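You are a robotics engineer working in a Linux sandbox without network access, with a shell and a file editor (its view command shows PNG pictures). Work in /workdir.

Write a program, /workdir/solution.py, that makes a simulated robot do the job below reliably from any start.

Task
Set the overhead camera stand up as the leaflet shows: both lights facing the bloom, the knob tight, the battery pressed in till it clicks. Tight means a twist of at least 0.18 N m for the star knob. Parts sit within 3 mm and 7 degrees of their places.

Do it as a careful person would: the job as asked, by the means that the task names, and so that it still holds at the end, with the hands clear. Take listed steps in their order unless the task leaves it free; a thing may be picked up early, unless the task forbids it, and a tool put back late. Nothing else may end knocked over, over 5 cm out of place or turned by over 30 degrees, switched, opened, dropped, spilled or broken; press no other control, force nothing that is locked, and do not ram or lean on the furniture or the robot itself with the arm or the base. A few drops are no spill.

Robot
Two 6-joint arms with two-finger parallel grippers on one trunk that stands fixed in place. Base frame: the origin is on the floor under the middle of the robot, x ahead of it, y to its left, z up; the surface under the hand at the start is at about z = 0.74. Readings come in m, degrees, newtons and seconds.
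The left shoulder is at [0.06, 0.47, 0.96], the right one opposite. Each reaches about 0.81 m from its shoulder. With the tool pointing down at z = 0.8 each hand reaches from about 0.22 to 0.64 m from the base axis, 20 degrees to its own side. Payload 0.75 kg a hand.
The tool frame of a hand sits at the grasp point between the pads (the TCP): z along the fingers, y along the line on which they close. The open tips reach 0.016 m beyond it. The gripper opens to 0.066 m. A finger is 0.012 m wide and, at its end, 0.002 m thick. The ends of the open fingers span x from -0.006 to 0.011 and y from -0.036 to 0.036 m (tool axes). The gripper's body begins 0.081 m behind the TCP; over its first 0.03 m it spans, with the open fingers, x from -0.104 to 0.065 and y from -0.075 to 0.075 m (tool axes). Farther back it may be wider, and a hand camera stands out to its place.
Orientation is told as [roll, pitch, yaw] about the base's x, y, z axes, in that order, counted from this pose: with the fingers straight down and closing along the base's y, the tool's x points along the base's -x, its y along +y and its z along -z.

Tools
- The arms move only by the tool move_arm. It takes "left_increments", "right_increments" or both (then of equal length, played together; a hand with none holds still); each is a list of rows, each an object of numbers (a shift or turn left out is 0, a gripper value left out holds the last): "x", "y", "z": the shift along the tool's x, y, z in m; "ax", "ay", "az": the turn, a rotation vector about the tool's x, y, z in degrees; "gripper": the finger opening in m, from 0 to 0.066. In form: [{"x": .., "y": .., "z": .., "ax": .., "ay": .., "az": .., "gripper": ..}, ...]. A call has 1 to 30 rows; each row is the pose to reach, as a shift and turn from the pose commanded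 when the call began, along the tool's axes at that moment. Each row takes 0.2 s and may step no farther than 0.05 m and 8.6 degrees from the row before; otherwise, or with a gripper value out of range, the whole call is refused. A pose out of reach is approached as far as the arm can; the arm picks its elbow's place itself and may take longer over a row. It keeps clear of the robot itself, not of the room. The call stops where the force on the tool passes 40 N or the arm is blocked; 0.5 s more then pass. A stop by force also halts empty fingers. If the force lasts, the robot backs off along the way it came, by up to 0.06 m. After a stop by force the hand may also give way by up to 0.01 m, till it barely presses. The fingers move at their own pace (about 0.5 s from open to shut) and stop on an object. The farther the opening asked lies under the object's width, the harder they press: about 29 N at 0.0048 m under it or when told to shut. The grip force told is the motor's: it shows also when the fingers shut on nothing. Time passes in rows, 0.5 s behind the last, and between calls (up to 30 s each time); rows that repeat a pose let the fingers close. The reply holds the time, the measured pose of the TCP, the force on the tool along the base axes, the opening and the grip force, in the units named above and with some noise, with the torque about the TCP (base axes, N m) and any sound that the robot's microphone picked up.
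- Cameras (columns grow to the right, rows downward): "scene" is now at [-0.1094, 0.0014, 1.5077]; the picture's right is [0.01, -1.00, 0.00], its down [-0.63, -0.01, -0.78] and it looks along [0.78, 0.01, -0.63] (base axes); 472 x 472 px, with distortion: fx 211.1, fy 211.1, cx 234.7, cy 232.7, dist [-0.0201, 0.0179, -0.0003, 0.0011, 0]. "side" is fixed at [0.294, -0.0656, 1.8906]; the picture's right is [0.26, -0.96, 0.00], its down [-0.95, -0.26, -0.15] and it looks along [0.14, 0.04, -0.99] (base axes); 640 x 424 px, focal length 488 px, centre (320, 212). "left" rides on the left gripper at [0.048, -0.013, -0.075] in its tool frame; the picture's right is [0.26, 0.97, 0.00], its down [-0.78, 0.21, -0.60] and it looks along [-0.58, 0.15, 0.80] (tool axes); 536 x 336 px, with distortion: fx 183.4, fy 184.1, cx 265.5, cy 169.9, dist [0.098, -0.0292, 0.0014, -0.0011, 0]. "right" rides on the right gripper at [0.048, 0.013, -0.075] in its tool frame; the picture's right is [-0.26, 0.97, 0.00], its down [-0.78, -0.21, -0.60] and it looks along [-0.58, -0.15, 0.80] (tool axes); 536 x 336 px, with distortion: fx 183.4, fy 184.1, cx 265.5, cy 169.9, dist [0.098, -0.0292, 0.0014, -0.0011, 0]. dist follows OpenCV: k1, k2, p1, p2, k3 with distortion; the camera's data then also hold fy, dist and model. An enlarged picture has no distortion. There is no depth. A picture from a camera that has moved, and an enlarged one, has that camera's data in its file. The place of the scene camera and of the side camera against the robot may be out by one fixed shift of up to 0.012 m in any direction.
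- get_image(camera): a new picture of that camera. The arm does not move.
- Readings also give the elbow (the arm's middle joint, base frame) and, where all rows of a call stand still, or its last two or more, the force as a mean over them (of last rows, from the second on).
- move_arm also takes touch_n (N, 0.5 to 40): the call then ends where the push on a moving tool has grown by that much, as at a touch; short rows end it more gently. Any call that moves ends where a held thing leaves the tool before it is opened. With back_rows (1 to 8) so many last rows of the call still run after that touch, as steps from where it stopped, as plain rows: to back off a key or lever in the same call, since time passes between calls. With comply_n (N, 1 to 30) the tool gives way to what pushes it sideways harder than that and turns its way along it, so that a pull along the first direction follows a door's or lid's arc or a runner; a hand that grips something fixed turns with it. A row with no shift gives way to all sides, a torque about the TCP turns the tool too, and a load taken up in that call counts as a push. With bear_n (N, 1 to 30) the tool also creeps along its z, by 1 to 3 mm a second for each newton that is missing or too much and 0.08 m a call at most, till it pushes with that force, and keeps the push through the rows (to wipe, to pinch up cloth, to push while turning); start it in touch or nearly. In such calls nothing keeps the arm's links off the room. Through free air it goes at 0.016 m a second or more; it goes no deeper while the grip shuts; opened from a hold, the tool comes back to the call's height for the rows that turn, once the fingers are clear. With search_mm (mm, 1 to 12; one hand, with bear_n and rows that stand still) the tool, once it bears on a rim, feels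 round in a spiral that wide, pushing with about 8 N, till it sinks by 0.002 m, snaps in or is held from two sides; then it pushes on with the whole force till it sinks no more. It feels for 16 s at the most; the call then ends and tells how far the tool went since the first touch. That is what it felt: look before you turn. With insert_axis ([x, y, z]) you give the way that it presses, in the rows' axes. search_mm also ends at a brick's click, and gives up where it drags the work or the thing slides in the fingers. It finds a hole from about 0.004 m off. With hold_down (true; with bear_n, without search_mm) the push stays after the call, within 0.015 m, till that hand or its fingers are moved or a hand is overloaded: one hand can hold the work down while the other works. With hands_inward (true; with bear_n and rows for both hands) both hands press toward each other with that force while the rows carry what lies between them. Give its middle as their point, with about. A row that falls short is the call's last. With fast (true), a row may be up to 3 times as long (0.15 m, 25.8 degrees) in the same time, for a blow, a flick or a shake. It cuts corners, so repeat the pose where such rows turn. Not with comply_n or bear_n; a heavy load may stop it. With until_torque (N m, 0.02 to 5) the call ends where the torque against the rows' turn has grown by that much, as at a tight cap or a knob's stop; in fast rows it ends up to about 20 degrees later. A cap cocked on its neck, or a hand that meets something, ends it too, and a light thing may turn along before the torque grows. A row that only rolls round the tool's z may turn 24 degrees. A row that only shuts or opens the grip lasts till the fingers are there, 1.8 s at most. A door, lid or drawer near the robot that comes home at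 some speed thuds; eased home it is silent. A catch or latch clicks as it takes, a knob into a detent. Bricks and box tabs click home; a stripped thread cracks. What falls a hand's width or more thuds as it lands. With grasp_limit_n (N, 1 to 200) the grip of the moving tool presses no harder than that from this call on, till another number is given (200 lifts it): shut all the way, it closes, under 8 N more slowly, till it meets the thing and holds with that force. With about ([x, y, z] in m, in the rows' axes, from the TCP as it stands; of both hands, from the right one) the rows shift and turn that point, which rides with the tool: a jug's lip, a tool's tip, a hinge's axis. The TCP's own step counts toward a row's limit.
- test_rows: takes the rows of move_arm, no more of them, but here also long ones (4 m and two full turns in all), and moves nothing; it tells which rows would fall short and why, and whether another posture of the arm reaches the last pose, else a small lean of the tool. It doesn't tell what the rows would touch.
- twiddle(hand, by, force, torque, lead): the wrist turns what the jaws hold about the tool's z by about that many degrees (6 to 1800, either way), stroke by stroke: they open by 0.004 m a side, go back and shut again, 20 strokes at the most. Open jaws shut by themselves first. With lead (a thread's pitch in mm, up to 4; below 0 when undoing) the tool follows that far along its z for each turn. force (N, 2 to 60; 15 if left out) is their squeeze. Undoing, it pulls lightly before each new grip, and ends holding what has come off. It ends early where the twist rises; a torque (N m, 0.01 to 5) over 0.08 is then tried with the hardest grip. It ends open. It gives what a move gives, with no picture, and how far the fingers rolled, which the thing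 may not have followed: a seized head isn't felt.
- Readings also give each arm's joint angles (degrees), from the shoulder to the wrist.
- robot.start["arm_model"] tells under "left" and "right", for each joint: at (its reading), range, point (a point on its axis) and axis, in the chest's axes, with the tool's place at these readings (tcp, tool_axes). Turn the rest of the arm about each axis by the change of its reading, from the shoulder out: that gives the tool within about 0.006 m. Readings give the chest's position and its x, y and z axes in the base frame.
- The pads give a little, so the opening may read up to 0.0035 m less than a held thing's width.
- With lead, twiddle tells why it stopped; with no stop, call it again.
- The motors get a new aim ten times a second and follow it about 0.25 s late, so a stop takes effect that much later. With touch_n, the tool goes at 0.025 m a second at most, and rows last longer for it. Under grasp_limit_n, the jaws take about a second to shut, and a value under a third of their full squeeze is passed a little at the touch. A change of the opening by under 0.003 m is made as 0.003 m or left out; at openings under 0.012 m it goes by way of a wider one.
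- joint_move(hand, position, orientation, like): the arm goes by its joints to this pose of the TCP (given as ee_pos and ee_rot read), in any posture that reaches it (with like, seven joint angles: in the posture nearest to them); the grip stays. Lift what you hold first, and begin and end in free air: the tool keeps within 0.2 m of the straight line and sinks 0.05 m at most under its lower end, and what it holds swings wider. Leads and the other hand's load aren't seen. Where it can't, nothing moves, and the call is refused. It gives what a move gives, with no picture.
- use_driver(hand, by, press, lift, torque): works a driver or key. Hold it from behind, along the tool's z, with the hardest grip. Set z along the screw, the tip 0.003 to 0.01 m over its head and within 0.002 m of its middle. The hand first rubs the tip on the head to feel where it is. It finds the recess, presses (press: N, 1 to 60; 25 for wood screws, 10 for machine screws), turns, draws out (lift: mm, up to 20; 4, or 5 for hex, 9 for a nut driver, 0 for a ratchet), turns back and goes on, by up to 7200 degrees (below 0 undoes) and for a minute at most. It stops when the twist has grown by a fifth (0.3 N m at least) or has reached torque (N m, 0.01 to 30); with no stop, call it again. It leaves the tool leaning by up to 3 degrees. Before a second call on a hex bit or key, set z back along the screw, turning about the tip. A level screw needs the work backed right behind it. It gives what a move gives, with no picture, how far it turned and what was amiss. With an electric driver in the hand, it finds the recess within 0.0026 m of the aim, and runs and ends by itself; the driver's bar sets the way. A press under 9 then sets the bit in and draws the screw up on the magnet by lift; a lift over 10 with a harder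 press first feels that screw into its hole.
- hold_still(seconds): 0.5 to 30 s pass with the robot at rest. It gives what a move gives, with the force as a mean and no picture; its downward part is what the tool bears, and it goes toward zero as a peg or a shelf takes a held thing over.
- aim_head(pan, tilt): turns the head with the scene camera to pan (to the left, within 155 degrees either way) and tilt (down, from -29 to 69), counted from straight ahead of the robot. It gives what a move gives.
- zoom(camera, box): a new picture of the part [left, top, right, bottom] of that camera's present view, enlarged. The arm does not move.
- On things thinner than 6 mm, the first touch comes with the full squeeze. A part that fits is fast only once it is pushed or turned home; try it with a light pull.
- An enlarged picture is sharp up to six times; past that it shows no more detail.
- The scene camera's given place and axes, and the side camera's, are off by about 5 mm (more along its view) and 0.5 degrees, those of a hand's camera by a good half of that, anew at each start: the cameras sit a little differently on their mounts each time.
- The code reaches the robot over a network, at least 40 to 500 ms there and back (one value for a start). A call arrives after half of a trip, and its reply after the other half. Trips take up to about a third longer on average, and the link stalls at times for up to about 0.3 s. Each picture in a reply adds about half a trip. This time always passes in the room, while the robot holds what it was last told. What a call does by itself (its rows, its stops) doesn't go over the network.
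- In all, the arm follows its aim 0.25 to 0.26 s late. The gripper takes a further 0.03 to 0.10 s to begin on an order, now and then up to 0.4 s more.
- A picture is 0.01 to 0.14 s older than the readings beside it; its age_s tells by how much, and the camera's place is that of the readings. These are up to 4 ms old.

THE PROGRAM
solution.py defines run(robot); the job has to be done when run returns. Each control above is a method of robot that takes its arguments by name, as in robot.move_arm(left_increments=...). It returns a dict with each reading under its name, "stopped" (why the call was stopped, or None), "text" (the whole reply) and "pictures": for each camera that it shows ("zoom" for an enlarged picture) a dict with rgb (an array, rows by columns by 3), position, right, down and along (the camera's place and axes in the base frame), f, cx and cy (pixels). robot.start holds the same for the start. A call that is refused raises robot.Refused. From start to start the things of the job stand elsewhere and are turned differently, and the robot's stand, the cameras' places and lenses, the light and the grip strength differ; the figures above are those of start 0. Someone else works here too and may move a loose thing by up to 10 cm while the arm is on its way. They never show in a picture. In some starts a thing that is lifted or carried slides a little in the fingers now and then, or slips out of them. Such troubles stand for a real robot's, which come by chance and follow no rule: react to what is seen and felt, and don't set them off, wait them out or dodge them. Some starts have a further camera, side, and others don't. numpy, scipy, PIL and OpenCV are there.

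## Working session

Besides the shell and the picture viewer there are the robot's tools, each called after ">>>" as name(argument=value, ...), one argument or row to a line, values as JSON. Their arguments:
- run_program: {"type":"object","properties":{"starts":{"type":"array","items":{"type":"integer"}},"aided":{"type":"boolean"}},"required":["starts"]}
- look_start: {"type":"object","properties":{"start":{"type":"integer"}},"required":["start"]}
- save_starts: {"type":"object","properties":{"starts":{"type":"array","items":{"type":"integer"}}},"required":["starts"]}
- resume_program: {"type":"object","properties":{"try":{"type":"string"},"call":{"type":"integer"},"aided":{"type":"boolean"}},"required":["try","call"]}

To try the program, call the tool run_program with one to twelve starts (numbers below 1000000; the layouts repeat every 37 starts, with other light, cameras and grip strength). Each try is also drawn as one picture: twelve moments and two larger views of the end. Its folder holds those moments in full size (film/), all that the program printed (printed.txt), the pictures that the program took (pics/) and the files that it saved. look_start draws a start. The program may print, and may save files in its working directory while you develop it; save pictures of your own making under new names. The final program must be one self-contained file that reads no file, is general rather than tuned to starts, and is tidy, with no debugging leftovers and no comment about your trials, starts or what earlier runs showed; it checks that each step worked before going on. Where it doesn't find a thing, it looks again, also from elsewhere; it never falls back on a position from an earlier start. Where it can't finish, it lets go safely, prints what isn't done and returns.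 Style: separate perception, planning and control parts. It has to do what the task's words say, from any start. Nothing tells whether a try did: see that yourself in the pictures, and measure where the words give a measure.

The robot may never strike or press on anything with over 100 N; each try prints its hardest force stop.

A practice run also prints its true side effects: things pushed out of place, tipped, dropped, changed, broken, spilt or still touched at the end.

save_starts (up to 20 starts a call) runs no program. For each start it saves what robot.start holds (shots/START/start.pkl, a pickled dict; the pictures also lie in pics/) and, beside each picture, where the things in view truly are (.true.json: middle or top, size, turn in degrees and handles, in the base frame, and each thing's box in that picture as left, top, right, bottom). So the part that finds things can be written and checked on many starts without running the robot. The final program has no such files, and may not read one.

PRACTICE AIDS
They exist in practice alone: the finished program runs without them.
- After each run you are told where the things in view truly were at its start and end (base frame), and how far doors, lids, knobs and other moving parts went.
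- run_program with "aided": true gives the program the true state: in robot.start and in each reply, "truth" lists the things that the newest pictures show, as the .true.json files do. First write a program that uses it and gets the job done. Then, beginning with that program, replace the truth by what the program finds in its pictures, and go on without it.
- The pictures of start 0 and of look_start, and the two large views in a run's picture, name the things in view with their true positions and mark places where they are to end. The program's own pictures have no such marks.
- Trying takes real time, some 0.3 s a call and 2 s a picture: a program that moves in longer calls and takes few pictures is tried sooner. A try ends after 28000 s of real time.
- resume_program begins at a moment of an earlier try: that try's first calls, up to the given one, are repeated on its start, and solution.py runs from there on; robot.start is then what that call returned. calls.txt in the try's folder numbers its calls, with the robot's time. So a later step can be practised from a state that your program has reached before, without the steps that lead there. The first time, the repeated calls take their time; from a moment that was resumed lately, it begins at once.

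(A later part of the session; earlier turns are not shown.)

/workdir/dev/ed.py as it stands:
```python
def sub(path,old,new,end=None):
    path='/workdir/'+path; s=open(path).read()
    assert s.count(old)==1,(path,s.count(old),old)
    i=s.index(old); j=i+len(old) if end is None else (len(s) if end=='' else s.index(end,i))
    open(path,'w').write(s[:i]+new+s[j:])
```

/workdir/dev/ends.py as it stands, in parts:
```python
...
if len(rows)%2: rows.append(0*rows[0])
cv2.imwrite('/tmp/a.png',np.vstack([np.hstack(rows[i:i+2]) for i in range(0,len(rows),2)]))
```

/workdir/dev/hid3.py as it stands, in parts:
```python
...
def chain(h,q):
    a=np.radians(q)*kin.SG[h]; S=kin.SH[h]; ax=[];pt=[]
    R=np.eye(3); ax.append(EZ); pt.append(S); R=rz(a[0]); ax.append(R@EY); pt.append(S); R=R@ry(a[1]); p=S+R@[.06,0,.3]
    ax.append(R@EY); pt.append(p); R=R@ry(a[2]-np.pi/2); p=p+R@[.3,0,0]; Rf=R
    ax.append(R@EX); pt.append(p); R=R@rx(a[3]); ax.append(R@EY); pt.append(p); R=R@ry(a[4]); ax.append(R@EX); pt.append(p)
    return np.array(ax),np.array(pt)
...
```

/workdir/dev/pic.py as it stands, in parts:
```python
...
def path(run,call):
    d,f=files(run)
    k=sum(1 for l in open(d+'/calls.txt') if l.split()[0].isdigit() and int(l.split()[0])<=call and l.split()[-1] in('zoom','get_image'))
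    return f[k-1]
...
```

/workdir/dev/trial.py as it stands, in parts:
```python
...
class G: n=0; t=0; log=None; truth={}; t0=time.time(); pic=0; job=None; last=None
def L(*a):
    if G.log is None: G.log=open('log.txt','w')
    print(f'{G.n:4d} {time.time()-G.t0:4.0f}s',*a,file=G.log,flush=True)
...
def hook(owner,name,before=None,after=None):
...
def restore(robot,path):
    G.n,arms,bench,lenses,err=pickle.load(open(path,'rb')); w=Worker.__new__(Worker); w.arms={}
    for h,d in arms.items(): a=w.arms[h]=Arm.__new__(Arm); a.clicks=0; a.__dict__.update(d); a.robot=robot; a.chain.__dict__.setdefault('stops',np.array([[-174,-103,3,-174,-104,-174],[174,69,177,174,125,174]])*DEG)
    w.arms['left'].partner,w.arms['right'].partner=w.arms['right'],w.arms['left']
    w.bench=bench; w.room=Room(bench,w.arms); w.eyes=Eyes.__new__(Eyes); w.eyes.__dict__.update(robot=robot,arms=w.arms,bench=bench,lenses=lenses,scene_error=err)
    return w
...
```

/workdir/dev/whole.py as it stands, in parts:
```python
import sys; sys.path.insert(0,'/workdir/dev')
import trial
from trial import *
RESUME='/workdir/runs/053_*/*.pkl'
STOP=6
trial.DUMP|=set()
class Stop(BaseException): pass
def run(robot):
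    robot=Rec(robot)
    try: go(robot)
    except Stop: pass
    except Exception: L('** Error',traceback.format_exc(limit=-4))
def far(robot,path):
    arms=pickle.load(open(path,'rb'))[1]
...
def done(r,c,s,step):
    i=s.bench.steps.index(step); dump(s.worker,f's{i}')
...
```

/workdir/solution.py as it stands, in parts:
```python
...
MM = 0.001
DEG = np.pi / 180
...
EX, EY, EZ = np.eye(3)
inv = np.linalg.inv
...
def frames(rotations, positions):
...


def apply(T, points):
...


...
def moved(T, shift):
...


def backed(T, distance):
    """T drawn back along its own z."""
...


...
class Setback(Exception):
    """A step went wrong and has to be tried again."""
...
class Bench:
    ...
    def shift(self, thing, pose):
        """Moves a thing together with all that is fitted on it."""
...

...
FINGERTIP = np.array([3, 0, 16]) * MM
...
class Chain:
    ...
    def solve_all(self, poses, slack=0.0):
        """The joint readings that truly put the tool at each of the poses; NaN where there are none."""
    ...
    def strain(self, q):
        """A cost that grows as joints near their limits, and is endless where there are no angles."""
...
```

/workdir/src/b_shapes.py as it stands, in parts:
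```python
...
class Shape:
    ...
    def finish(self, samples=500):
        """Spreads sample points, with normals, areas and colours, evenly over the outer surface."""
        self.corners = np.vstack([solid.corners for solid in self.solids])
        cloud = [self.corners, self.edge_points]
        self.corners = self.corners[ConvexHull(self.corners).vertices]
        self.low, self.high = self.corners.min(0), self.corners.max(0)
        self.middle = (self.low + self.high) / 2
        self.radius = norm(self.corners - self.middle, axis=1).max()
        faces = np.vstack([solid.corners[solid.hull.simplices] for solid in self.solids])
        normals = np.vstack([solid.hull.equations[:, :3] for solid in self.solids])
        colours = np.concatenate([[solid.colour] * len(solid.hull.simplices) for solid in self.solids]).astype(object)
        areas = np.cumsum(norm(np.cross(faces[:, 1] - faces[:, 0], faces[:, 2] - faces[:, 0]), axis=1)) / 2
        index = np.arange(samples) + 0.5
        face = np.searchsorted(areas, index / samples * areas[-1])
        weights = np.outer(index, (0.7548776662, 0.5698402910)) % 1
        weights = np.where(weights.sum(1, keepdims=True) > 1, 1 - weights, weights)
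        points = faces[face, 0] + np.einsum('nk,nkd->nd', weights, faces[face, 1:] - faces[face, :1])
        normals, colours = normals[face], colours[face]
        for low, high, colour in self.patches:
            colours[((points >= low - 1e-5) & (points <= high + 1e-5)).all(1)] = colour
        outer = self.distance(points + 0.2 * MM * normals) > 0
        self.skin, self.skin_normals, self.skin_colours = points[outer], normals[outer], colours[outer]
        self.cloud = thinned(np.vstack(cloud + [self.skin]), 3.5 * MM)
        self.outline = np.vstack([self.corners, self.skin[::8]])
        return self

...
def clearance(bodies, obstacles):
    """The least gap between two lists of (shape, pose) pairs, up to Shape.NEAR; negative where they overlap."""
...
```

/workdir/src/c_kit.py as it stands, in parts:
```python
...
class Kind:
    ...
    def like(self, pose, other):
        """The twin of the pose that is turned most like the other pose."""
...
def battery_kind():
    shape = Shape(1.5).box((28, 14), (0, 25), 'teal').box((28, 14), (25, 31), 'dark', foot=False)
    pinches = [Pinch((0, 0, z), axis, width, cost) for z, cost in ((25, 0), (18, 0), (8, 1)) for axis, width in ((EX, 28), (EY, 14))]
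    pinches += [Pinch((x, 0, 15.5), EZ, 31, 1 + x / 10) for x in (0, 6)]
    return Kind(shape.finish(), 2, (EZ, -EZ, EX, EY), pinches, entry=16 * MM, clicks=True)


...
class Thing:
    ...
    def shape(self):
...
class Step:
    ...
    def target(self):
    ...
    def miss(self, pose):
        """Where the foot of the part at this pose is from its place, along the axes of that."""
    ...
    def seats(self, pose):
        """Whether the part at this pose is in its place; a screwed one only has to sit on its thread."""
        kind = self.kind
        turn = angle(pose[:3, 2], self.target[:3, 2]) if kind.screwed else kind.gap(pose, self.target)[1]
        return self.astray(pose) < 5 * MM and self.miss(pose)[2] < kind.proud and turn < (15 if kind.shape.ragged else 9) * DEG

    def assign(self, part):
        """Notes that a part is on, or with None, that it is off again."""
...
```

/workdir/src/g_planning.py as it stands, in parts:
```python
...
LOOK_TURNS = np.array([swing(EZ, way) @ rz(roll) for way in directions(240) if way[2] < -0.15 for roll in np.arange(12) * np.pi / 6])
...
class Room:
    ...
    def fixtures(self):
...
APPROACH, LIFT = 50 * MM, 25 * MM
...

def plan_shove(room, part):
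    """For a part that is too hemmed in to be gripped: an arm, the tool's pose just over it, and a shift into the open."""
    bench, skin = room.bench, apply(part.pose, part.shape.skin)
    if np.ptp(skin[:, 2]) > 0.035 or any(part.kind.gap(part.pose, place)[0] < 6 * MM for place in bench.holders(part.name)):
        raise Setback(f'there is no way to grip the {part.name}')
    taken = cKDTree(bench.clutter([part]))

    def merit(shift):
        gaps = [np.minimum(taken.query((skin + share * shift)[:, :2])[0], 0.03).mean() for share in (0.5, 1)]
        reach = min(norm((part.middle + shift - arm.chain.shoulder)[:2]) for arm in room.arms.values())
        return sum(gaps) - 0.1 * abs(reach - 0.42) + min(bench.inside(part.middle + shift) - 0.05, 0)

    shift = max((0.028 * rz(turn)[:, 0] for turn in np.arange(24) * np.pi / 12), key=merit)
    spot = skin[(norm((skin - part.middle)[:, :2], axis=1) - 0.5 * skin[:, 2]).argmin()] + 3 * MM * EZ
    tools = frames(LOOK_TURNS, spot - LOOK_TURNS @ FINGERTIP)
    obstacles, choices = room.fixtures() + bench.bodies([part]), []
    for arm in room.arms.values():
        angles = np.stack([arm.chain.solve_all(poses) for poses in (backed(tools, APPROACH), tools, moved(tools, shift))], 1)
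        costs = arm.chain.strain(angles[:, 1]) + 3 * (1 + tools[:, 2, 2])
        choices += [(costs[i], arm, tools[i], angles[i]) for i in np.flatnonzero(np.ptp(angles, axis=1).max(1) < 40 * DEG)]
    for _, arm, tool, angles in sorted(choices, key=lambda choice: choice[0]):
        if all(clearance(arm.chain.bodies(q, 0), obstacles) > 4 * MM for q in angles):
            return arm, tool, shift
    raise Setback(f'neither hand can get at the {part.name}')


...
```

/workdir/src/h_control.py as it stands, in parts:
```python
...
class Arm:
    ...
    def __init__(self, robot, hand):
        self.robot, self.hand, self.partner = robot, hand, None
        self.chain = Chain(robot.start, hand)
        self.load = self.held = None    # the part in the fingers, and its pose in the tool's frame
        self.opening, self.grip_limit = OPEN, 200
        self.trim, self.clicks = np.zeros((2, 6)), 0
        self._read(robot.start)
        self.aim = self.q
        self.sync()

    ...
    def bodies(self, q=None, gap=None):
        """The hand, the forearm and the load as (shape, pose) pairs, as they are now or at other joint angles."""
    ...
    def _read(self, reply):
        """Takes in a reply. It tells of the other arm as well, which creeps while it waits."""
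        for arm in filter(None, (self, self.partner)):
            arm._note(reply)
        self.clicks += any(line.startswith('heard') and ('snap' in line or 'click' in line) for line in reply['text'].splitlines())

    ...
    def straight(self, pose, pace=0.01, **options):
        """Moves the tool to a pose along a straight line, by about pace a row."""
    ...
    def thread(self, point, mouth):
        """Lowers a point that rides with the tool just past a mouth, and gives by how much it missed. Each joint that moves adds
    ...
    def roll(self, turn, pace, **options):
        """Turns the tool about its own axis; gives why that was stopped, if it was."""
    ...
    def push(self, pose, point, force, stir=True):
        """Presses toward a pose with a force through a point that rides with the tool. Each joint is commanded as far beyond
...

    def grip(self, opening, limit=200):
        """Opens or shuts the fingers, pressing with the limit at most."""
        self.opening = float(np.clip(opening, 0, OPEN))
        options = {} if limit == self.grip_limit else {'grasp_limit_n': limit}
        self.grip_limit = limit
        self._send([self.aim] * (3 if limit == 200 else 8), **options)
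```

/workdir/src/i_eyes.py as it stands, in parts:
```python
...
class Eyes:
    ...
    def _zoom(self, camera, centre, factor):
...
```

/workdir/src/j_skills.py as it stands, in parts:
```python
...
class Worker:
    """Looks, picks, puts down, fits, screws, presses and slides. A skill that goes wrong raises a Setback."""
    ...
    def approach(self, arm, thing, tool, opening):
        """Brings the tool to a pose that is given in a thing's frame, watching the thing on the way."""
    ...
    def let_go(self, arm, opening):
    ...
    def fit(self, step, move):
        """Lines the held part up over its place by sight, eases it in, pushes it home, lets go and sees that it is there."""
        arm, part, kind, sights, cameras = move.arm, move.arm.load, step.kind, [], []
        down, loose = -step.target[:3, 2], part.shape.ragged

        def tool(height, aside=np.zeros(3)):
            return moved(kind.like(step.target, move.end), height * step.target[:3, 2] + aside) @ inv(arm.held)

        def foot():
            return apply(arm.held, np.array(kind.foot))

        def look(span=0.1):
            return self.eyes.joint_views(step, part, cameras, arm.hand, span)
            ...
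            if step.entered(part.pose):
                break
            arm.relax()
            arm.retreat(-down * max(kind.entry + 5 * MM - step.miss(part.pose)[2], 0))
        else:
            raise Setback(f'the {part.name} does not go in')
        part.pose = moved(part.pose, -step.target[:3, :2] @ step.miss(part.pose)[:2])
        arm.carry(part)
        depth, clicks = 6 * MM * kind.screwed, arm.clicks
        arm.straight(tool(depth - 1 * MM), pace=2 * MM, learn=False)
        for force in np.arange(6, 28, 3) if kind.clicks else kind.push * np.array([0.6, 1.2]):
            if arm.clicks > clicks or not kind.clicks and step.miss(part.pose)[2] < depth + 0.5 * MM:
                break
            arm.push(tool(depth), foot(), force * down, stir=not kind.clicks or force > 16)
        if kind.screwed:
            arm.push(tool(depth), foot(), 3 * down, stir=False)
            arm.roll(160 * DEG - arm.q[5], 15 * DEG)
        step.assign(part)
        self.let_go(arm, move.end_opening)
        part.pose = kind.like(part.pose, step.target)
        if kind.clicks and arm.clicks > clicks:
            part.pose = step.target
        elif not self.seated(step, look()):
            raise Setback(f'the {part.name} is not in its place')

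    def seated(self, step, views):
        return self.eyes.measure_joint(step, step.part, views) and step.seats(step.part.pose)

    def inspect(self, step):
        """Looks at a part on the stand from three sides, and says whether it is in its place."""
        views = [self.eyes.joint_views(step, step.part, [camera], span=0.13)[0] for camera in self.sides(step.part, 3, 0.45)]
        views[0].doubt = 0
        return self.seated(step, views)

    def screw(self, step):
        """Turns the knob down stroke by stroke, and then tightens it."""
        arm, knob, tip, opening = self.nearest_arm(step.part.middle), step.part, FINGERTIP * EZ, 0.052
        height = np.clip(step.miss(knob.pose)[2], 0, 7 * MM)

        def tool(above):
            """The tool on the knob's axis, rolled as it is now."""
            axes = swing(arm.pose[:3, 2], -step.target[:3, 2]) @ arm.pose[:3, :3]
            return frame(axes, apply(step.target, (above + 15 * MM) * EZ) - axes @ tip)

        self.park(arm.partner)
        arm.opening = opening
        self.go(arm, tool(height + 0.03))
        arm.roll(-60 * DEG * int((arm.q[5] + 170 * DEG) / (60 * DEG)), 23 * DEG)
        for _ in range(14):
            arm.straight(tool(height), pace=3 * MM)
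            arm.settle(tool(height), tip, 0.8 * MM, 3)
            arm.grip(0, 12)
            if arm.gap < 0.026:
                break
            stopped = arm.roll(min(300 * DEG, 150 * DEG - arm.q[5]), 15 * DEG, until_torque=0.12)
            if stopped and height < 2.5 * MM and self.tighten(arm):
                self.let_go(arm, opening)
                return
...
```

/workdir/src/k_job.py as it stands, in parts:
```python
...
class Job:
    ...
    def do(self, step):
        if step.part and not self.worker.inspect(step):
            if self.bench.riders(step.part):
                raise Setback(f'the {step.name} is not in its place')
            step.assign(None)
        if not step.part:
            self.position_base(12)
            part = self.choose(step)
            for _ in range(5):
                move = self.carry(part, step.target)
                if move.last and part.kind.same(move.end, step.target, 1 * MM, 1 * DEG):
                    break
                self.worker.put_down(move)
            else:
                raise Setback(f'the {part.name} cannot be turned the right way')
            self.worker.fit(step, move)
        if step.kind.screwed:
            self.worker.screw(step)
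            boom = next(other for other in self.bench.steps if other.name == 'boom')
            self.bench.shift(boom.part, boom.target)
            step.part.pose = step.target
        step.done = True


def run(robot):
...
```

```bash
cd /workdir; d=runs/056_start309; tail -125 $d/calls.txt | awk '{printf "%s:%s:%s ",$1,$2,substr($4,1,1)}'; echo; ls $d/pics | grep png | sort -n | tail -60 | tr '\n' ' '; cat $d/pics/$(ls $d/pics | grep json | sort -n | tail -1)
```

```text
909:2034.9:m 910:2035.5:z 911:2038.0:m 912:2039.9:m 913:2043.0:m 914:2043.6:z 915:2044.4:z 916:2051.8:m 917:2055.0:m 918:2061.3:m 919:2061.9:z 920:2062.6:z 921:2063.4:z 922:2064.2:z 923:2064.9:z 924:2065.8:z 925:2070.3:m 926:2070.8:z 927:2071.6:z 928:2072.3:z 929:2074.1:m 930:2076.0:m 931:2077.8:m 932:2079.6:m 933:2081.8:m 934:2088.4:m 935:2089.0:z 936:2089.7:z 937:2090.5:z 938:2093.0:m 939:2095.0:m 940:2097.2:m 941:2099.1:m 942:2101.3:m 943:2107.9:m 944:2114.6:m 945:2121.2:m 946:2127.8:m 947:2129.4:m 948:2131.4:m 949:2134.3:m 950:2134.9:z 951:2135.6:z 952:2136.4:z 953:2143.3:m 954:2147.8:m 955:2148.5:z 956:2153.5:m 957:2154.0:z 958:2161.1:m 959:2161.6:z 960:2169.9:m 961:2170.4:z 962:2172.8:m 963:2173.3:z 964:2175.8:m 965:2177.2:m 966:2178.8:m 967:2180.7:m 968:2183.5:m 969:2184.1:z 970:2184.8:z 971:2192.4:m 972:2198.2:m 973:2204.5:m 974:2205.1:z 975:2205.9:z 976:2206.7:z 977:2207.6:z 978:2208.3:z 979:2209.1:z 980:2212.9:m 981:2213.5:z 982:2214.3:z 983:2215.1:z 984:2217.9:m 985:2219.4:m 986:2221.3:m 987:2223.1:m 988:2224.9:m 989:2226.7:m 990:2228.7:m 991:2230.5:m 992:2232.8:m 993:2239.5:m 994:2240.0:z 995:2240.8:z 996:2241.5:z 997:2243.3:m 998:2244.8:m 999:2247.5:m 1000:2250.3:m 1001:2250.8:z 1002:2251.6:z 1003:2252.4:z 1004:2259.0:m 1005:2265.1:m 1006:2267.1:m 1007:2267.6:z 1008:2268.5:z 1009:2273.9:m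 1010:2274.5:z 1011:2282.0:m 1012:2283.4:m 1013:2283.9:z 1014:2289.8:m 1015:2290.3:z 1016:2291.2:z 1017:2292.0:z 1018:2297.6:m 1019:2301.9:m 1020:2302.5:z 1021:2309.8:m 1022:2310.3:z 1023:2317.9:m 1024:2319.9:m 1025:2320.5:z 1026:2321.3:z 1027:2324.8:m 1028:2325.4:z 1029:2332.4:m 1030:2332.8:z 1031:2339.0:m 1032:2339.5:z 1033:2345.0:m 
956_zoom.png 957_zoom.png 960_zoom.png 962_zoom.png 965_zoom.png 968_zoom.png 970_zoom.png 974_zoom.png 975_zoom.png 979_zoom.png 980_zoom.png 981_zoom.png 982_zoom.png 983_zoom.png 984_zoom.png 986_zoom.png 987_zoom.png 988_zoom.png 996_zoom.png 997_zoom.png 998_zoom.png 1011_zoom.png 1012_zoom.png 1013_zoom.png 1016_zoom.png 1018_zoom.png 1020_zoom.png 1022_zoom.png 1024_zoom.png 1030_zoom.png 1031_zoom.png 1036_zoom.png 1037_zoom.png 1038_zoom.png 1039_zoom.png 1040_zoom.png 1041_zoom.png 1043_zoom.png 1044_zoom.png 1045_zoom.png 1056_zoom.png 1057_zoom.png 1058_zoom.png 1063_zoom.png 1064_zoom.png 1065_zoom.png 1069_zoom.png 1070_zoom.png 1072_zoom.png 1075_zoom.png 1077_zoom.png 1078_zoom.png 1079_zoom.png 1082_zoom.png 1084_zoom.png 1087_zoom.png 1088_zoom.png 1091_zoom.png 1093_zoom.png 1095_zoom.png {"position": [0.353, 0.0175, 1.1173], "right": [-0.8014, 0.5699, -0.1815], "down": [0.4675, 0.7861, 0.4044], "along": [0.3732, 0.2391, -0.8964], "f": 470.7, "cx": 262.1, "cy": 364.0, "age_s": 0.071}
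```

```bash
cd /workdir; python3 - <<'EOF'
import cv2,numpy as np
d='runs/056_start309/pics/'
ims=[]
for n in (986,987,996,997,1011,1012,1063,1064,1091):
    im=cv2.imread(f'{d}{n}_zoom.png'); im=cv2.resize(im,(im.shape[1]*300//im.shape[0],300)); im=(255*(im/255.)**0.7).astype('u1')
    im=np.pad(im,((0,0),(0,480-im.shape[1]),(0,0))); cv2.putText(im,str(n),(4,18),0,0.6,(0,255,255),2); ims.append(im)
cv2.imwrite('/tmp/a.png',np.vstack([np.hstack(ims[i:i+3]) for i in (0,3,6)]))
EOF
grep -h 'joint battery' -A12 runs/0{47,50,53}_start*/log.txt | grep -c snap; for d in runs/0{47,50,53}_start*; do awk '/== step battery/{p=1} /== step microphone/{p=0} p' $d/log.txt | grep 'joint battery\|heard' | tail -2 | sed -E 's/ +/ /g; s/\[err.*//; s/joint battery//; s/entry 16//' | awk '{$2=""; printf "%s | ",$0}' | cut -c1-120; echo; done
```

```text
24
863  [-0. -0.2 5.5] [-2.6 1.4 0.4] gap 26.8 | 866  ! heard: snap | 

1070  [-0.2 -0.2 5. ] [-2. 0.7 0.5] gap 26.9 | 1073  ! heard: snap | 

864  [-0.1 -0. 6.3] [-1.8 1. 0.6] gap 26.8 | 868  ! heard: snap | 

767  [-0.4 -0.9 5. ] [-2.1 0.8 -0.3] gap 12.9 | 770  ! heard: snap | 

782  [-0.2 -0. 4.7] [-1.4 1.1 -0.3] gap 26.6 | 784  ! heard: snap | 

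1168  [ 0.1 -0.6 6.1] [-3.3 0.5 -0.2] gap 26.8 | 1171  ! heard: snap | 

1260  [ 0.3 -0.5 5.7] [-3.4 0.7 0.2] gap 26.9 | 1263  ! heard: snap | 

833  [-0.3 -0.5 6.2] [-2.2 0.5 0.1] gap 26.6 | 836  ! heard: snap | 

1165  [-0.3 -0.2 5.7] [-1.7 1.2 0.3] gap 26.8 | 1167  ! heard: snap | 

1076  [ 0.1 -0.2 5.3] [-1.8 1.2 -0.5] gap 26.9 | 1078  ! heard: snap | 

861  [-0.1 -0.2 6. ] [-2.1 1.2 -0.2] gap 27.0 | 863  ! heard: snap | 

754  [ 0.2 -0.6 5.7] [-3.1 0.9 -0.1] gap 26.8 | 757  ! heard: snap | 

899  [-0.1 -0.1 5.6] [-1.5 0.6 -0.2] gap 27.0 | 901  ! heard: snap | 

897  [-0.1 -0.3 6.7] [-3.2 0.1 0.1] gap 26.8 | 899  ! heard: snap | 

861  [ 0.2 -0.4 6.5] [-2.8 0.3 0.1] gap 26.8 | 865  ! heard: snap | 

952  [ 0.4 -0.6 6.7] [-2.9 2.3 0.3] gap 27.1 | 955  ! heard: snap | 

875  [-0. -0.1 7.3] [-1.5 1.2 0.5] gap 27.0 | 877  ! heard: snap | 

1096  [-0.1 0. 5.2] [-1.1 0.8 0.2] gap 26.8 | 1099  ! heard: snap | 

847  [-0. -0.2 5.6] [-1.6 0.8 0.2] gap 26.7 | 849  ! heard: snap | 

717  [-0.3 -0.1 6. ] [-1.3 1.5 0.4] gap 26.9 | 720  ! heard: snap | 

717  [-0.2 0.1 6. ] [-1.3 1.3 -0.2] gap 26.7 | 719  ! heard: snap | 

771  [0. 0.1 6.1] [-0.9 0.8 0.3] gap 26.7 | 773  ! heard: snap | 

744  [-0. -0.2 6.5] [-1.3 1.7 -0.4] gap 26.9 | 746  ! heard: snap | 

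831  [-0.4 -0.2 6.5] [-1.5 2.2 0.3] gap 27.2 | 834  ! heard: snap | 
Traceback (most recent call last):
  File "<stdin>", line 6, in <module>
ValueError: index can't contain negative values
```

View /tmp/a.png

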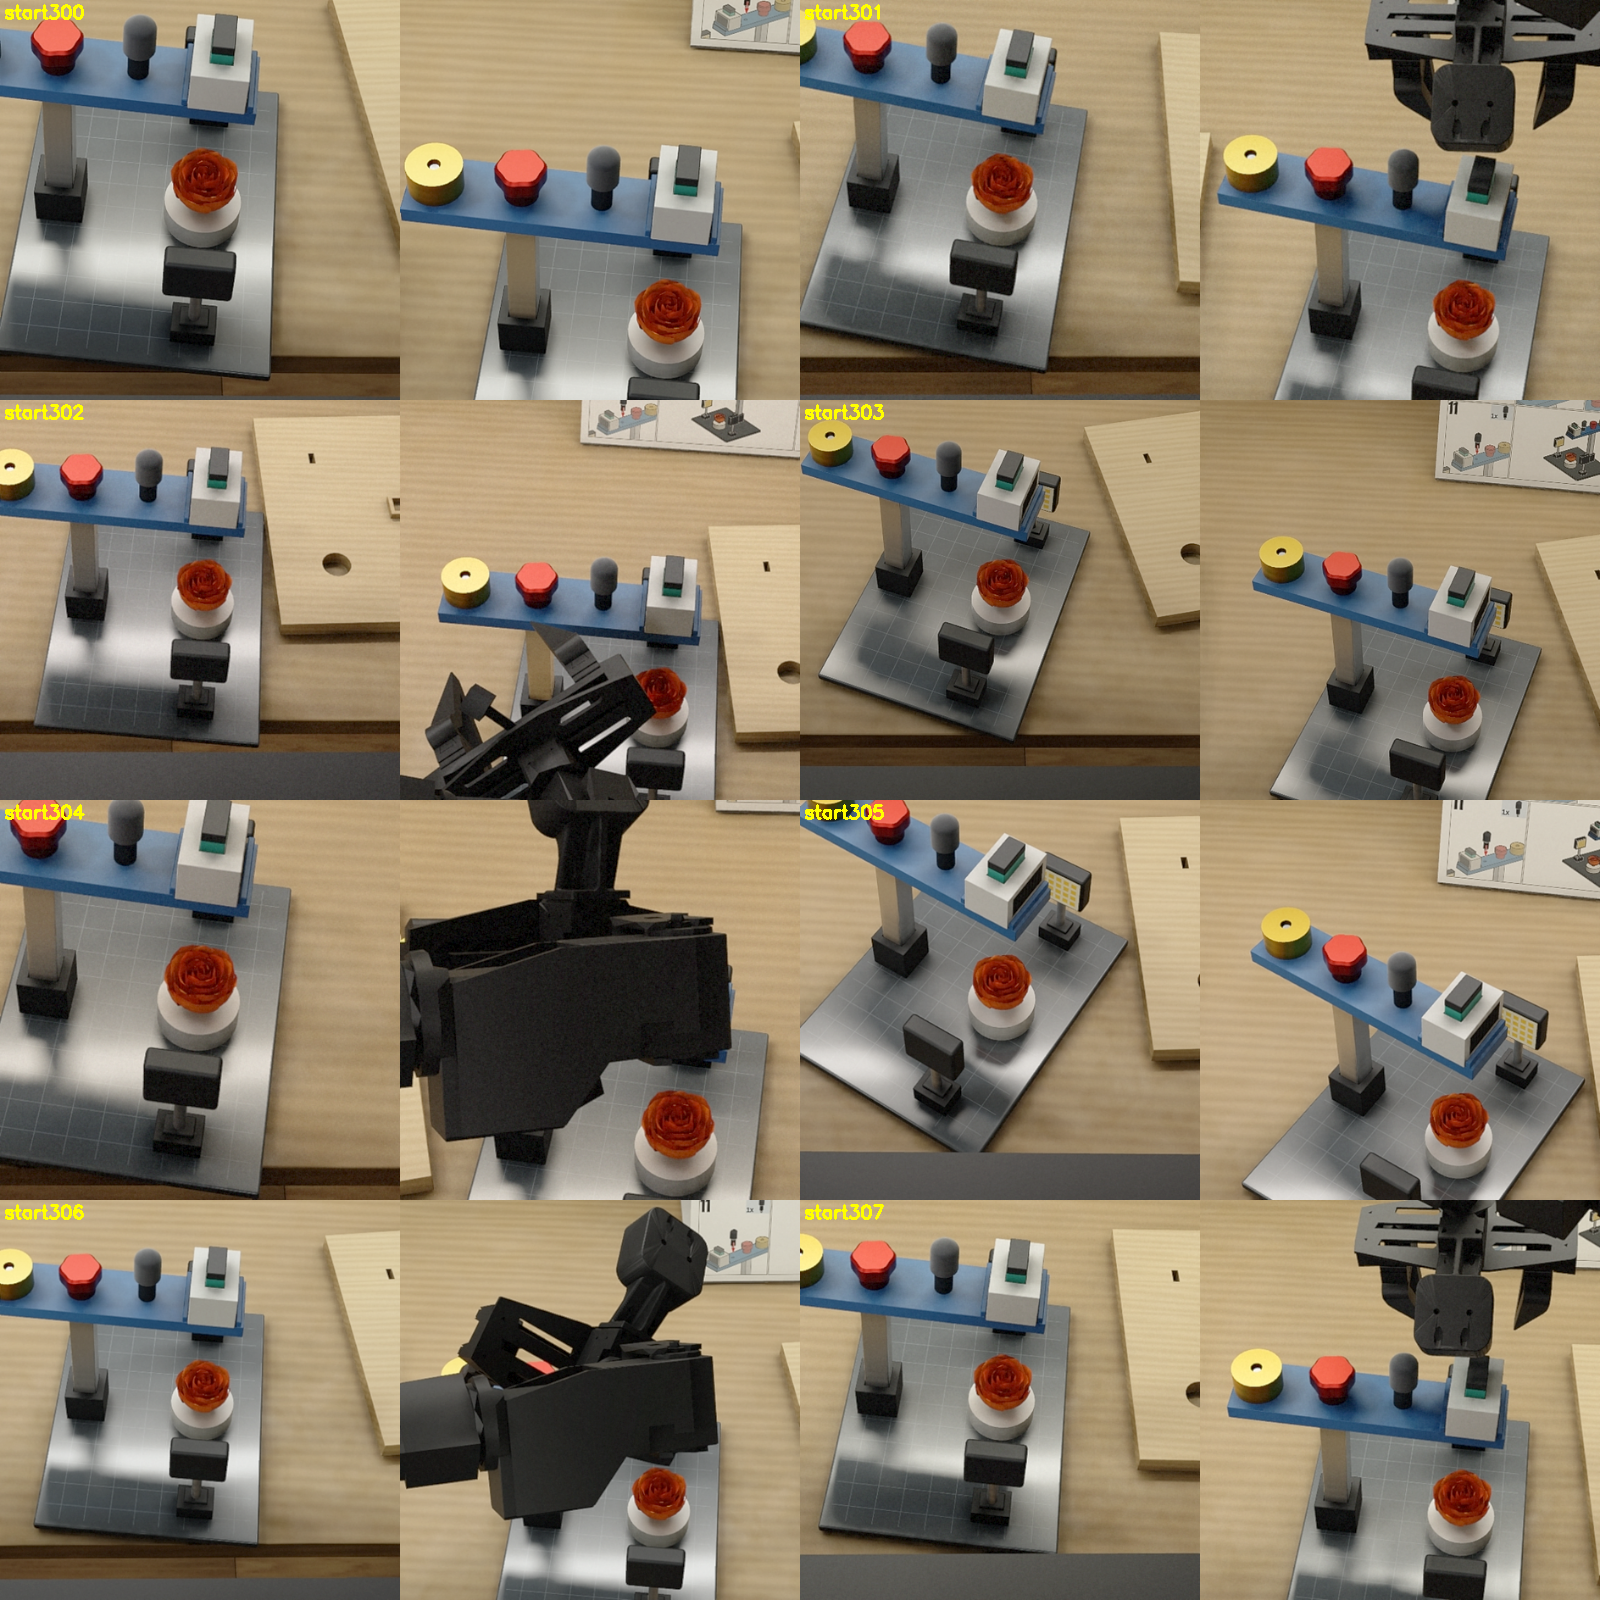

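```bash
cd /workdir; cat > dev/zz.py <<'EOF'
import cv2,numpy as np,sys
a,b=sys.argv[1].split('/'); d=f'/workdir/runs/{int(a):03d}_start{b}/pics/'
ims=[]
for n in sys.argv[2:]:
    im=cv2.imread(f'{d}{int(n):03d}_zoom.png'); s=min(480/im.shape[1],300/im.shape[0]); im=cv2.resize(im,None,fx=s,fy=s)[:300,:480]; im=(255*(im/255.)**0.7).astype('u1')
    im=np.pad(im,((0,300-im.shape[0]),(0,480-im.shape[1]),(0,0))); cv2.putText(im,str(n),(4,18),0,0.6,(0,255,255),2); ims.append(im)
while len(ims)%3: ims.append(0*ims[0])
cv2.imwrite('/tmp/a.png',np.vstack([np.hstack(ims[i:i+3]) for i in range(0,len(ims),3)]))
EOF
python3 dev/zz.py 56/309 986 987 988 996 997 998 1011 1012 1013
```

```text
(no output)
```

View /tmp/a.png

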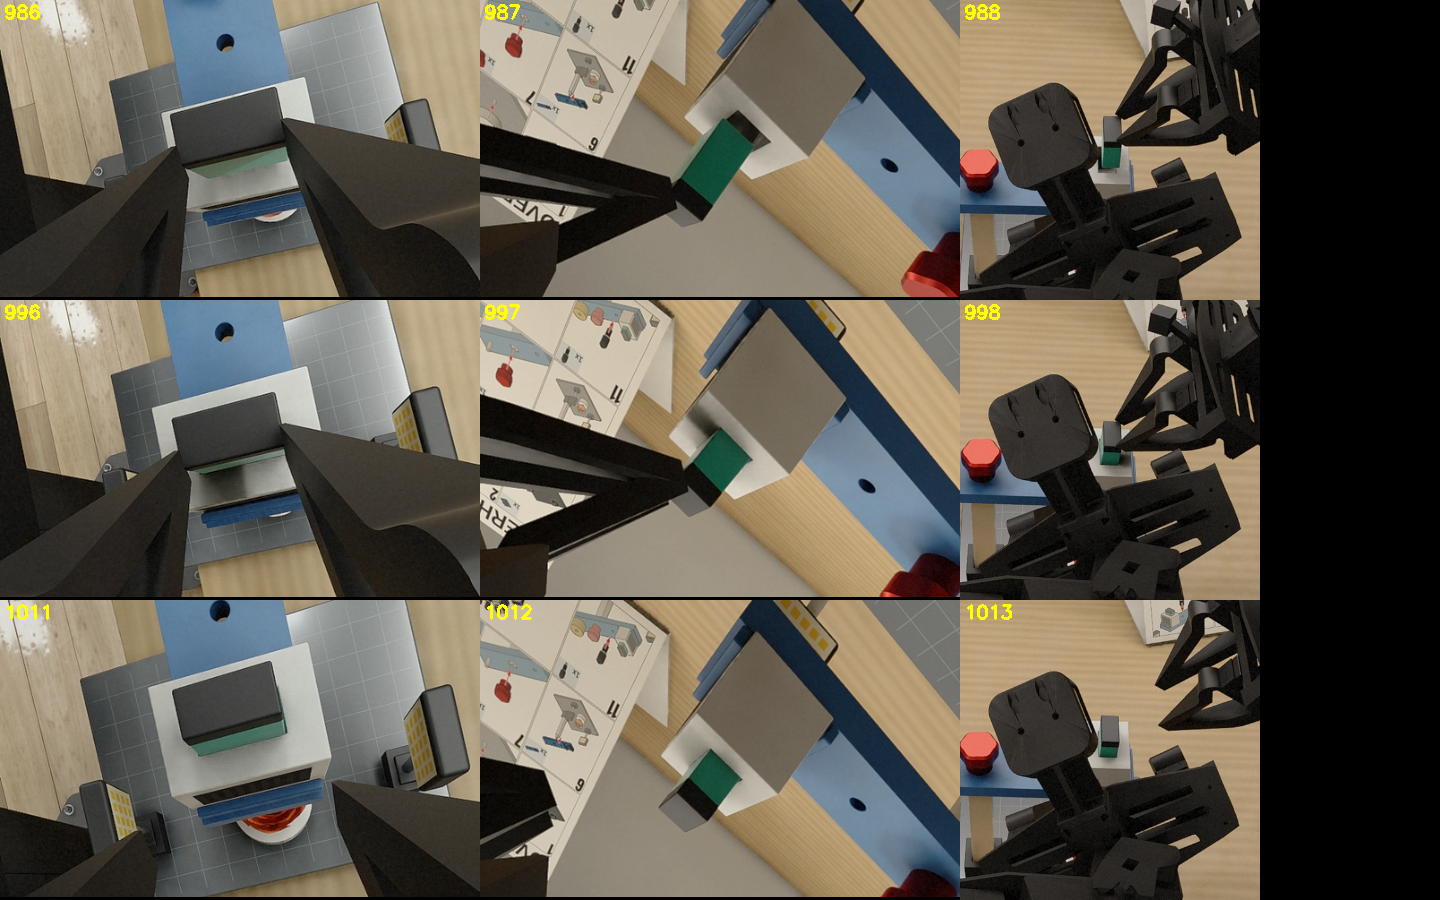

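```bash
cd /workdir; cat dev/knob.sh; dev/knob.sh 53 | cut -c1-220; awk '/== step knob/{a=$1} /== step counterweight/{b=$1} END{print a,b}' runs/053_start241/log.txt; awk '$1>535 && $1<590' runs/053_start241/moves.txt | grep 'until_torque' | cut -c1-170
```

```text
#!/bin/bash
# final torques of the tightening, per run
for d in /workdir/runs/$(printf %03d $1)_*; do echo -n "${d##*start}: "; grep -n "until_torque" $d/moves.txt | wc -l | tr '\n' ' '; n=$(grep -n "until_torque" $d/moves.txt | tail -1 | cut -d: -f1); tail -n +$n $d/moves.txt | head -22 | awk '$NF>15' | sed -E 's/.*\[[^]]*, ([-0-9.]+)\] [0-9.]+ [0-9.]+$/\1/' | tr '\n' ' '; echo; done
238: 7 0.03 0.01 0.2 0.17 0.32 0.27 0.31 0.35 0.38 0.09 0.0 
239: 7 -0.03 0.04 0.02 0.2 0.33 0.33 0.38 0.07 
240: 7 0.01 -0.01 0.03 0.24 0.27 0.29 0.36 0.08 0.01 0.05 
241: 7 -0.01 0.01 0.04 0.22 0.32 0.28 0.3 0.28 0.34 0.41 0.08 0.0 
242: 7 0.01 0.0 0.01 0.19 0.34 0.34 0.35 0.4 0.11 -0.02 
243: 7 -0.03 0.05 0.07 0.17 0.33 0.38 0.1 0.03 0.0 -0.01 -0.03 
244: 7 -0.01 0.04 0.21 0.23 0.27 0.27 0.31 0.34 0.33 0.38 0.1 0.02 
245: 8 -0.03 0.07 0.22 0.02 0.13 0.08 0.14 0.15 0.17 0.18 0.26 0.33 0.35 0.35 0.39 0.07 
485 589
542 1025.2 move_arm left 20 {'until_torque': 0.12} [0.3865, 0.0675, 0.9466] [-7.6, 7.5, 0.2] [-0.25, -0.19, 0.05] 0.0311 10.1
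548 1041.5 move_arm left 20 {'until_torque': 0.12} [0.3859, 0.0668, 0.9456] [-3.4, 4.2, -0.3] [-0.16, -0.18, 0.02] 0.0311 9.9
555 1058.7 move_arm left 20 {'until_torque': 0.12} [0.3871, 0.0662, 0.9472] [-2.0, 0.8, 3.1] [0.2, 0.2, 0.07] 0.0311 9.8
560 1074.1 move_arm left 21 {'until_torque': 0.12} [0.3859, 0.0678, 0.9498] [1.9, -2.6, 0.2] [0.07, 0.11, 0.06] 0.0308 9.4
565 1089.4 move_arm left 20 {'until_torque': 0.12} [0.3863, 0.0665, 0.9454] [-4.5, 6.0, -0.7] [0.08, -0.06, 0.07] 0.0308 9.7
570 1104.4 move_arm left 20 {'until_torque': 0.12} [0.3858, 0.0688, 0.9484] [-2.1, 2.8, -0.2] [0.0, 0.0, 0.01] 0.0304 9.9
575 1116.5 move_arm left 20 {'until_torque': 0.12} [0.3873, 0.0669, 0.9439] [3.1, -2.8, 2.0] [0.05, 0.15, -0.2] 0.0304 10.3
```

```bash
cd /workdir; cat > /tmp/e.py <<'EOF'
import sys; sys.path.insert(0,'/workdir/dev')
from ed import sub
sub('src/g_planning.py','''def plan_shove(room, part):
''','''def plan_touch(room, part, spot, shift):
    """An arm, and a pose of its tool with the shut fingertips at a spot over a part, from which it is free to make a shift."""
    tools = frames(LOOK_TURNS, spot - LOOK_TURNS @ FINGERTIP)
    obstacles, choices = room.fixtures() + room.bench.bodies([part]), []
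    for arm in room.arms.values():
        angles = np.stack([arm.chain.solve_all(poses) for poses in (backed(tools, APPROACH), tools, moved(tools, shift))], 1)
        costs = arm.chain.strain(angles[:, 1]) + 3 * (1 + tools[:, 2, 2])
        choices += [(costs[i], arm, tools[i], angles[i]) for i in np.flatnonzero(np.ptp(angles, axis=1).max(1) < 40 * DEG)]
    for _, arm, tool, angles in sorted(choices, key=lambda choice: choice[0]):
        if all(clearance(arm.chain.bodies(q, 0), obstacles) > 4 * MM for q in angles):
            return arm, tool
    raise Setback(f'neither hand can get at the {part.name}')


def plan_shove(room, part):
''')
s=open('/workdir/src/g_planning.py').read()
a=s.index("    tools = frames(LOOK_TURNS, spot - LOOK_TURNS @ FINGERTIP)\n    obstacles, choices = room.fixtures() + bench.bodies([part]), []")
e="    raise Setback(f'neither hand can get at the {part.name}')\n"
b=s.index(e,a)+len(e)
open('/workdir/src/g_planning.py','w').write(s[:a]+"    return *plan_touch(room, part, spot, shift), shift\n"+s[b:])

s=open('/workdir/src/j_skills.py').read()
a=s.index("        depth, clicks = 6 * MM * kind.screwed, arm.clicks\n")
b=s.index("    def seated(self, step, views):")
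s=s[:a]+'''        step.assign(part)
        try:
            self.push_home(arm, step, tool(0), foot())
        finally:
            self.let_go(arm, move.end_opening)
            part.pose = kind.like(part.pose, step.target)
        if kind.clicks and arm.clicks > clicks:
            part.pose, step.done = step.target, True
        elif not self.seated(step, look()):
            raise Setback(f'the {part.name} is not in its place')

    @staticmethod
    def push_home(arm, step, home, foot):
        """Pushes a held part that has entered as far as it goes. One that is screwed is also given its first turn."""
        kind, down = step.kind, -step.target[:3, 2]
        height = 6 * MM * kind.screwed
        tool = moved(home, -height * down)
        arm.straight(moved(tool, 1 * MM * down), pace=2 * MM, learn=False)
        if kind.clicks:
            arm.push_till_click(tool, foot, down)
            return
        for share in (0.6, 1.2):
            if step.miss(step.part.pose)[2] > height + 0.5 * MM:
                arm.push(tool, foot, share * kind.push * down)
        if kind.screwed:
            arm.push(tool, foot, 3 * down, stir=False)
            arm.roll(160 * DEG - arm.q[5], 15 * DEG)

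    def press(self, step):
        """Presses a part that sits on its catch with the shut fingertips, till it clicks or is seen to be home."""
        part, down = step.part, -step.target[:3, 2]
        top = apply(step.target, part.shape.high[2] * EZ)
        arm, tool = plan_touch(self.room, part, top - 10 * MM * down, 12 * MM * down)
        self.approach(arm, step.parent, inv(step.parent.pose) @ tool, 0)
        home, clicks = moved(arm.pose, apply(step.target, part.shape.high[2] * EZ) - apply(arm.pose, FINGERTIP)), arm.clicks
        arm.straight(home, pace=2 * MM, learn=False)
        arm.push_till_click(home, FINGERTIP, down)
        self.let_go(arm, 0)
        part.pose = step.target
        if arm.clicks == clicks:
            part.pose = moved(part.pose, -3 * MM * down)
            if not (self.inspect(step) and step.miss(part.pose)[2] < 1.5 * MM):
                raise Setback(f'the {part.name} does not click home')

'''+s[b:]
open('/workdir/src/j_skills.py','w').write(s)
sub('src/j_skills.py',"down, loose = -step.target[:3, 2], part.shape.ragged\n","down, loose, clicks = -step.target[:3, 2], part.shape.ragged, arm.clicks\n")
sub('src/h_control.py','''    def grip(self, opening, limit=200):''','''    def push_till_click(self, pose, point, way):
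        """Presses toward a pose, ever harder, till something clicks."""
        for force in range(6, 25, 3):
            if not self.clicked:
                self.push(pose, point, force * way, stir=force > 16)

    def grip(self, opening, limit=200):''')
sub('src/h_control.py',"self.trim, self.clicks = np.zeros((2, 6)), 0","self.trim, self.clicked = np.zeros((2, 6)), False")
sub('src/h_control.py',"self.clicks += any(","self.clicked |= any(")
sub('src/j_skills.py',"down, loose, clicks = -step.target[:3, 2], part.shape.ragged, arm.clicks\n","down, loose, arm.clicked = -step.target[:3, 2], part.shape.ragged, False\n")
sub('src/j_skills.py',"if kind.clicks and arm.clicks > clicks:","if kind.clicks and arm.clicked:")
sub('src/j_skills.py',"home, clicks = moved(arm.pose, apply(step.target, part.shape.high[2] * EZ) - apply(arm.pose, FINGERTIP)), arm.clicks","home, arm.clicked = moved(arm.pose, apply(step.target, top) - apply(arm.pose, FINGERTIP)), False")
sub('src/j_skills.py','''        part, down = step.part, -step.target[:3, 2]
        top = apply(step.target, part.shape.high[2] * EZ)
        arm, tool = plan_touch(self.room, part, top - 10 * MM * down, 12 * MM * down)
''','''        part, down, top = step.part, -step.target[:3, 2], step.kind.shape.high[2] * EZ
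        arm, tool = plan_touch(self.room, part, apply(step.target, top + 10 * MM * EZ), 12 * MM * down)
''')
sub('src/j_skills.py',"if arm.clicks == clicks:","if not arm.clicked:")
sub('src/k_job.py','''            step.part.pose = step.target
        step.done = True''','''            step.part.pose = step.target
        if step.kind.clicks and not step.done:
            self.worker.press(step)
        step.done = True''')
sub('src/c_kit.py',"entry=16 * MM, clicks=True)","entry=16 * MM, proud=8 * MM, clicks=True)")
sub('src/c_kit.py','''"""Whether the part at this pose is in its place; a screwed one only has to sit on its thread."""''','''"""Whether the part at this pose is in its place, or sits on its thread or its catch."""''')
sub('src/b_shapes.py',"with normals, areas and colours","with normals and colours")
EOF
python3 /tmp/e.py; dev/build.sh; python3 dev/unused.py; grep -n "clicks\|clicked" src/*.py | cut -c1-150
sed -i 's/a.clicks=0/a.clicked=False/' dev/trial.py
cat >> dev/trial.py <<'EOF'
hook(globals(),'plan_touch',None,lambda r,c,room,part,*a:L('** touch',part.name,r[0].hand,f'tilt {np.arccos(-r[1][2,2])/DEG:.0f}',f'{G.dt:.1f}s'))
def no_push_home():
    f=Worker.push_home
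    Worker.push_home=staticmethod(lambda arm,step,*a:None if step.kind.clicks else f(arm,step,*a))
EOF
sed -i 's/^STOP=6/STOP=None\nno_push_home()/' dev/whole.py; cp dev/whole.py solution.py
```

```text
2863 solution.py
longest 138 0
['"""What is known of a sort of part. Its z runs up from its foot as it sits in the finished stand."""', 'scatter, so two joints do the aiming, with a run-up from above, and then the shoulder alone does the', '"""Places the column by the loose boom, which shows far better: it runs from its socket through the ']
src/c_kit.py:31:    clicks: bool = False
src/c_kit.py:170:    return Kind(shape.finish(), 2, (EZ, -EZ, EX, EY), pinches, entry=16 * MM, proud=8 * MM, clicks=True)
src/h_control.py:19:        self.trim, self.clicked = np.zeros((2, 6)), False
src/h_control.py:54:        self.clicked |= any(line.startswith('heard') and ('snap' in line or 'click' in line) for line in reply['text'].splitlines(
src/h_control.py:227:        """Presses toward a pose, ever harder, till something clicks."""
src/h_control.py:229:            if not self.clicked:
src/j_skills.py:201:        down, loose, arm.clicked = -step.target[:3, 2], part.shape.ragged, False
src/j_skills.py:249:        if kind.clicks and arm.clicked:
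src/j_skills.py:261:        if kind.clicks:
src/j_skills.py:272:        """Presses a part that sits on its catch with the shut fingertips, till it clicks or is seen to be home."""
src/j_skills.py:276:        home, arm.clicked = moved(arm.pose, apply(step.target, top) - apply(arm.pose, FINGERTIP)), False
src/j_skills.py:281:        if not arm.clicked:
src/k_job.py:110:            if not (step.kind.screwed or step.kind.clicks or self.bench.riders(step.part)):
src/k_job.py:196:        if step.kind.clicks and not step.done:
```

>>> resume_program(
  try="053_start239",
  call=1057,
  aided=true,
)

```text
start 239: the program ran to its end; ended at 2250 s after 239 calls; force stops 0; side effects: none; picture: runs/057_start239/film.png
truly, at the start (base frame, m): camera stand base middle [0.567, -0.044, 0.762], turned -167.0 degrees; turntable plinth middle [0.408, 0.222, 0.768], turned -85.0 degrees; sample bloom middle [0.401, 0.307, 0.769], turned -85.0 degrees; mini panel light middle [0.613, -0.248, 0.791], turned -87.0 degrees; mini panel light middle [0.376, -0.425, 0.748], turned 85.0 degrees; square column middle [0.585, 0.272, 0.845], turned -85.0 degrees; boom arm middle [0.426, 0.453, 0.767], turned 141.0 degrees; counterweight middle [0.525, 0.199, 0.768], turned 84.0 degrees; cube camera middle [0.481, -0.509, 0.763], turned -11.0 degrees; microphone middle [0.614, -0.496, 0.75], turned -61.0 degrees; star knob middle [0.498, 0.327, 0.771], turned -47.0 degrees; camera battery middle [0.52, -0.259, 0.765], turned 99.0 degrees; stand parts board middle [0.501, 0.305, 0.764], turned -85.0 degrees; camera gear board middle [0.546, -0.312, 0.753], turned -87.0 degrees
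truly, at the end (base frame, m): camera stand base middle [0.397, 0.005, 0.762], turned -8.0 degrees; turntable plinth middle [0.392, -0.035, 0.76], turned -147.0 degrees; sample bloom middle [0.392, -0.033, 0.782], turned -58.0 degrees; mini panel light middle [0.486, -0.047, 0.799], turned 172.0 degrees; mini panel light middle [0.298, -0.021, 0.799], turned -8.0 degrees; square column middle [0.397, 0.015, 0.809], turned -98.0 degrees; boom arm middle [0.406, 0.476, 0.762], turned 121.0 degrees; counterweight middle [0.415, 0.126, 0.75], turned 69.0 degrees; cube camera middle [0.424, 0.183, 0.776], turned -96.0 degrees; microphone middle [0.614, -0.496, 0.75], turned -61.0 degrees; star knob middle [0.486, 0.169, 0.76], turned -151.0 degrees; camera battery middle [0.57, -0.129, 0.755], turned -149.0 degrees
```

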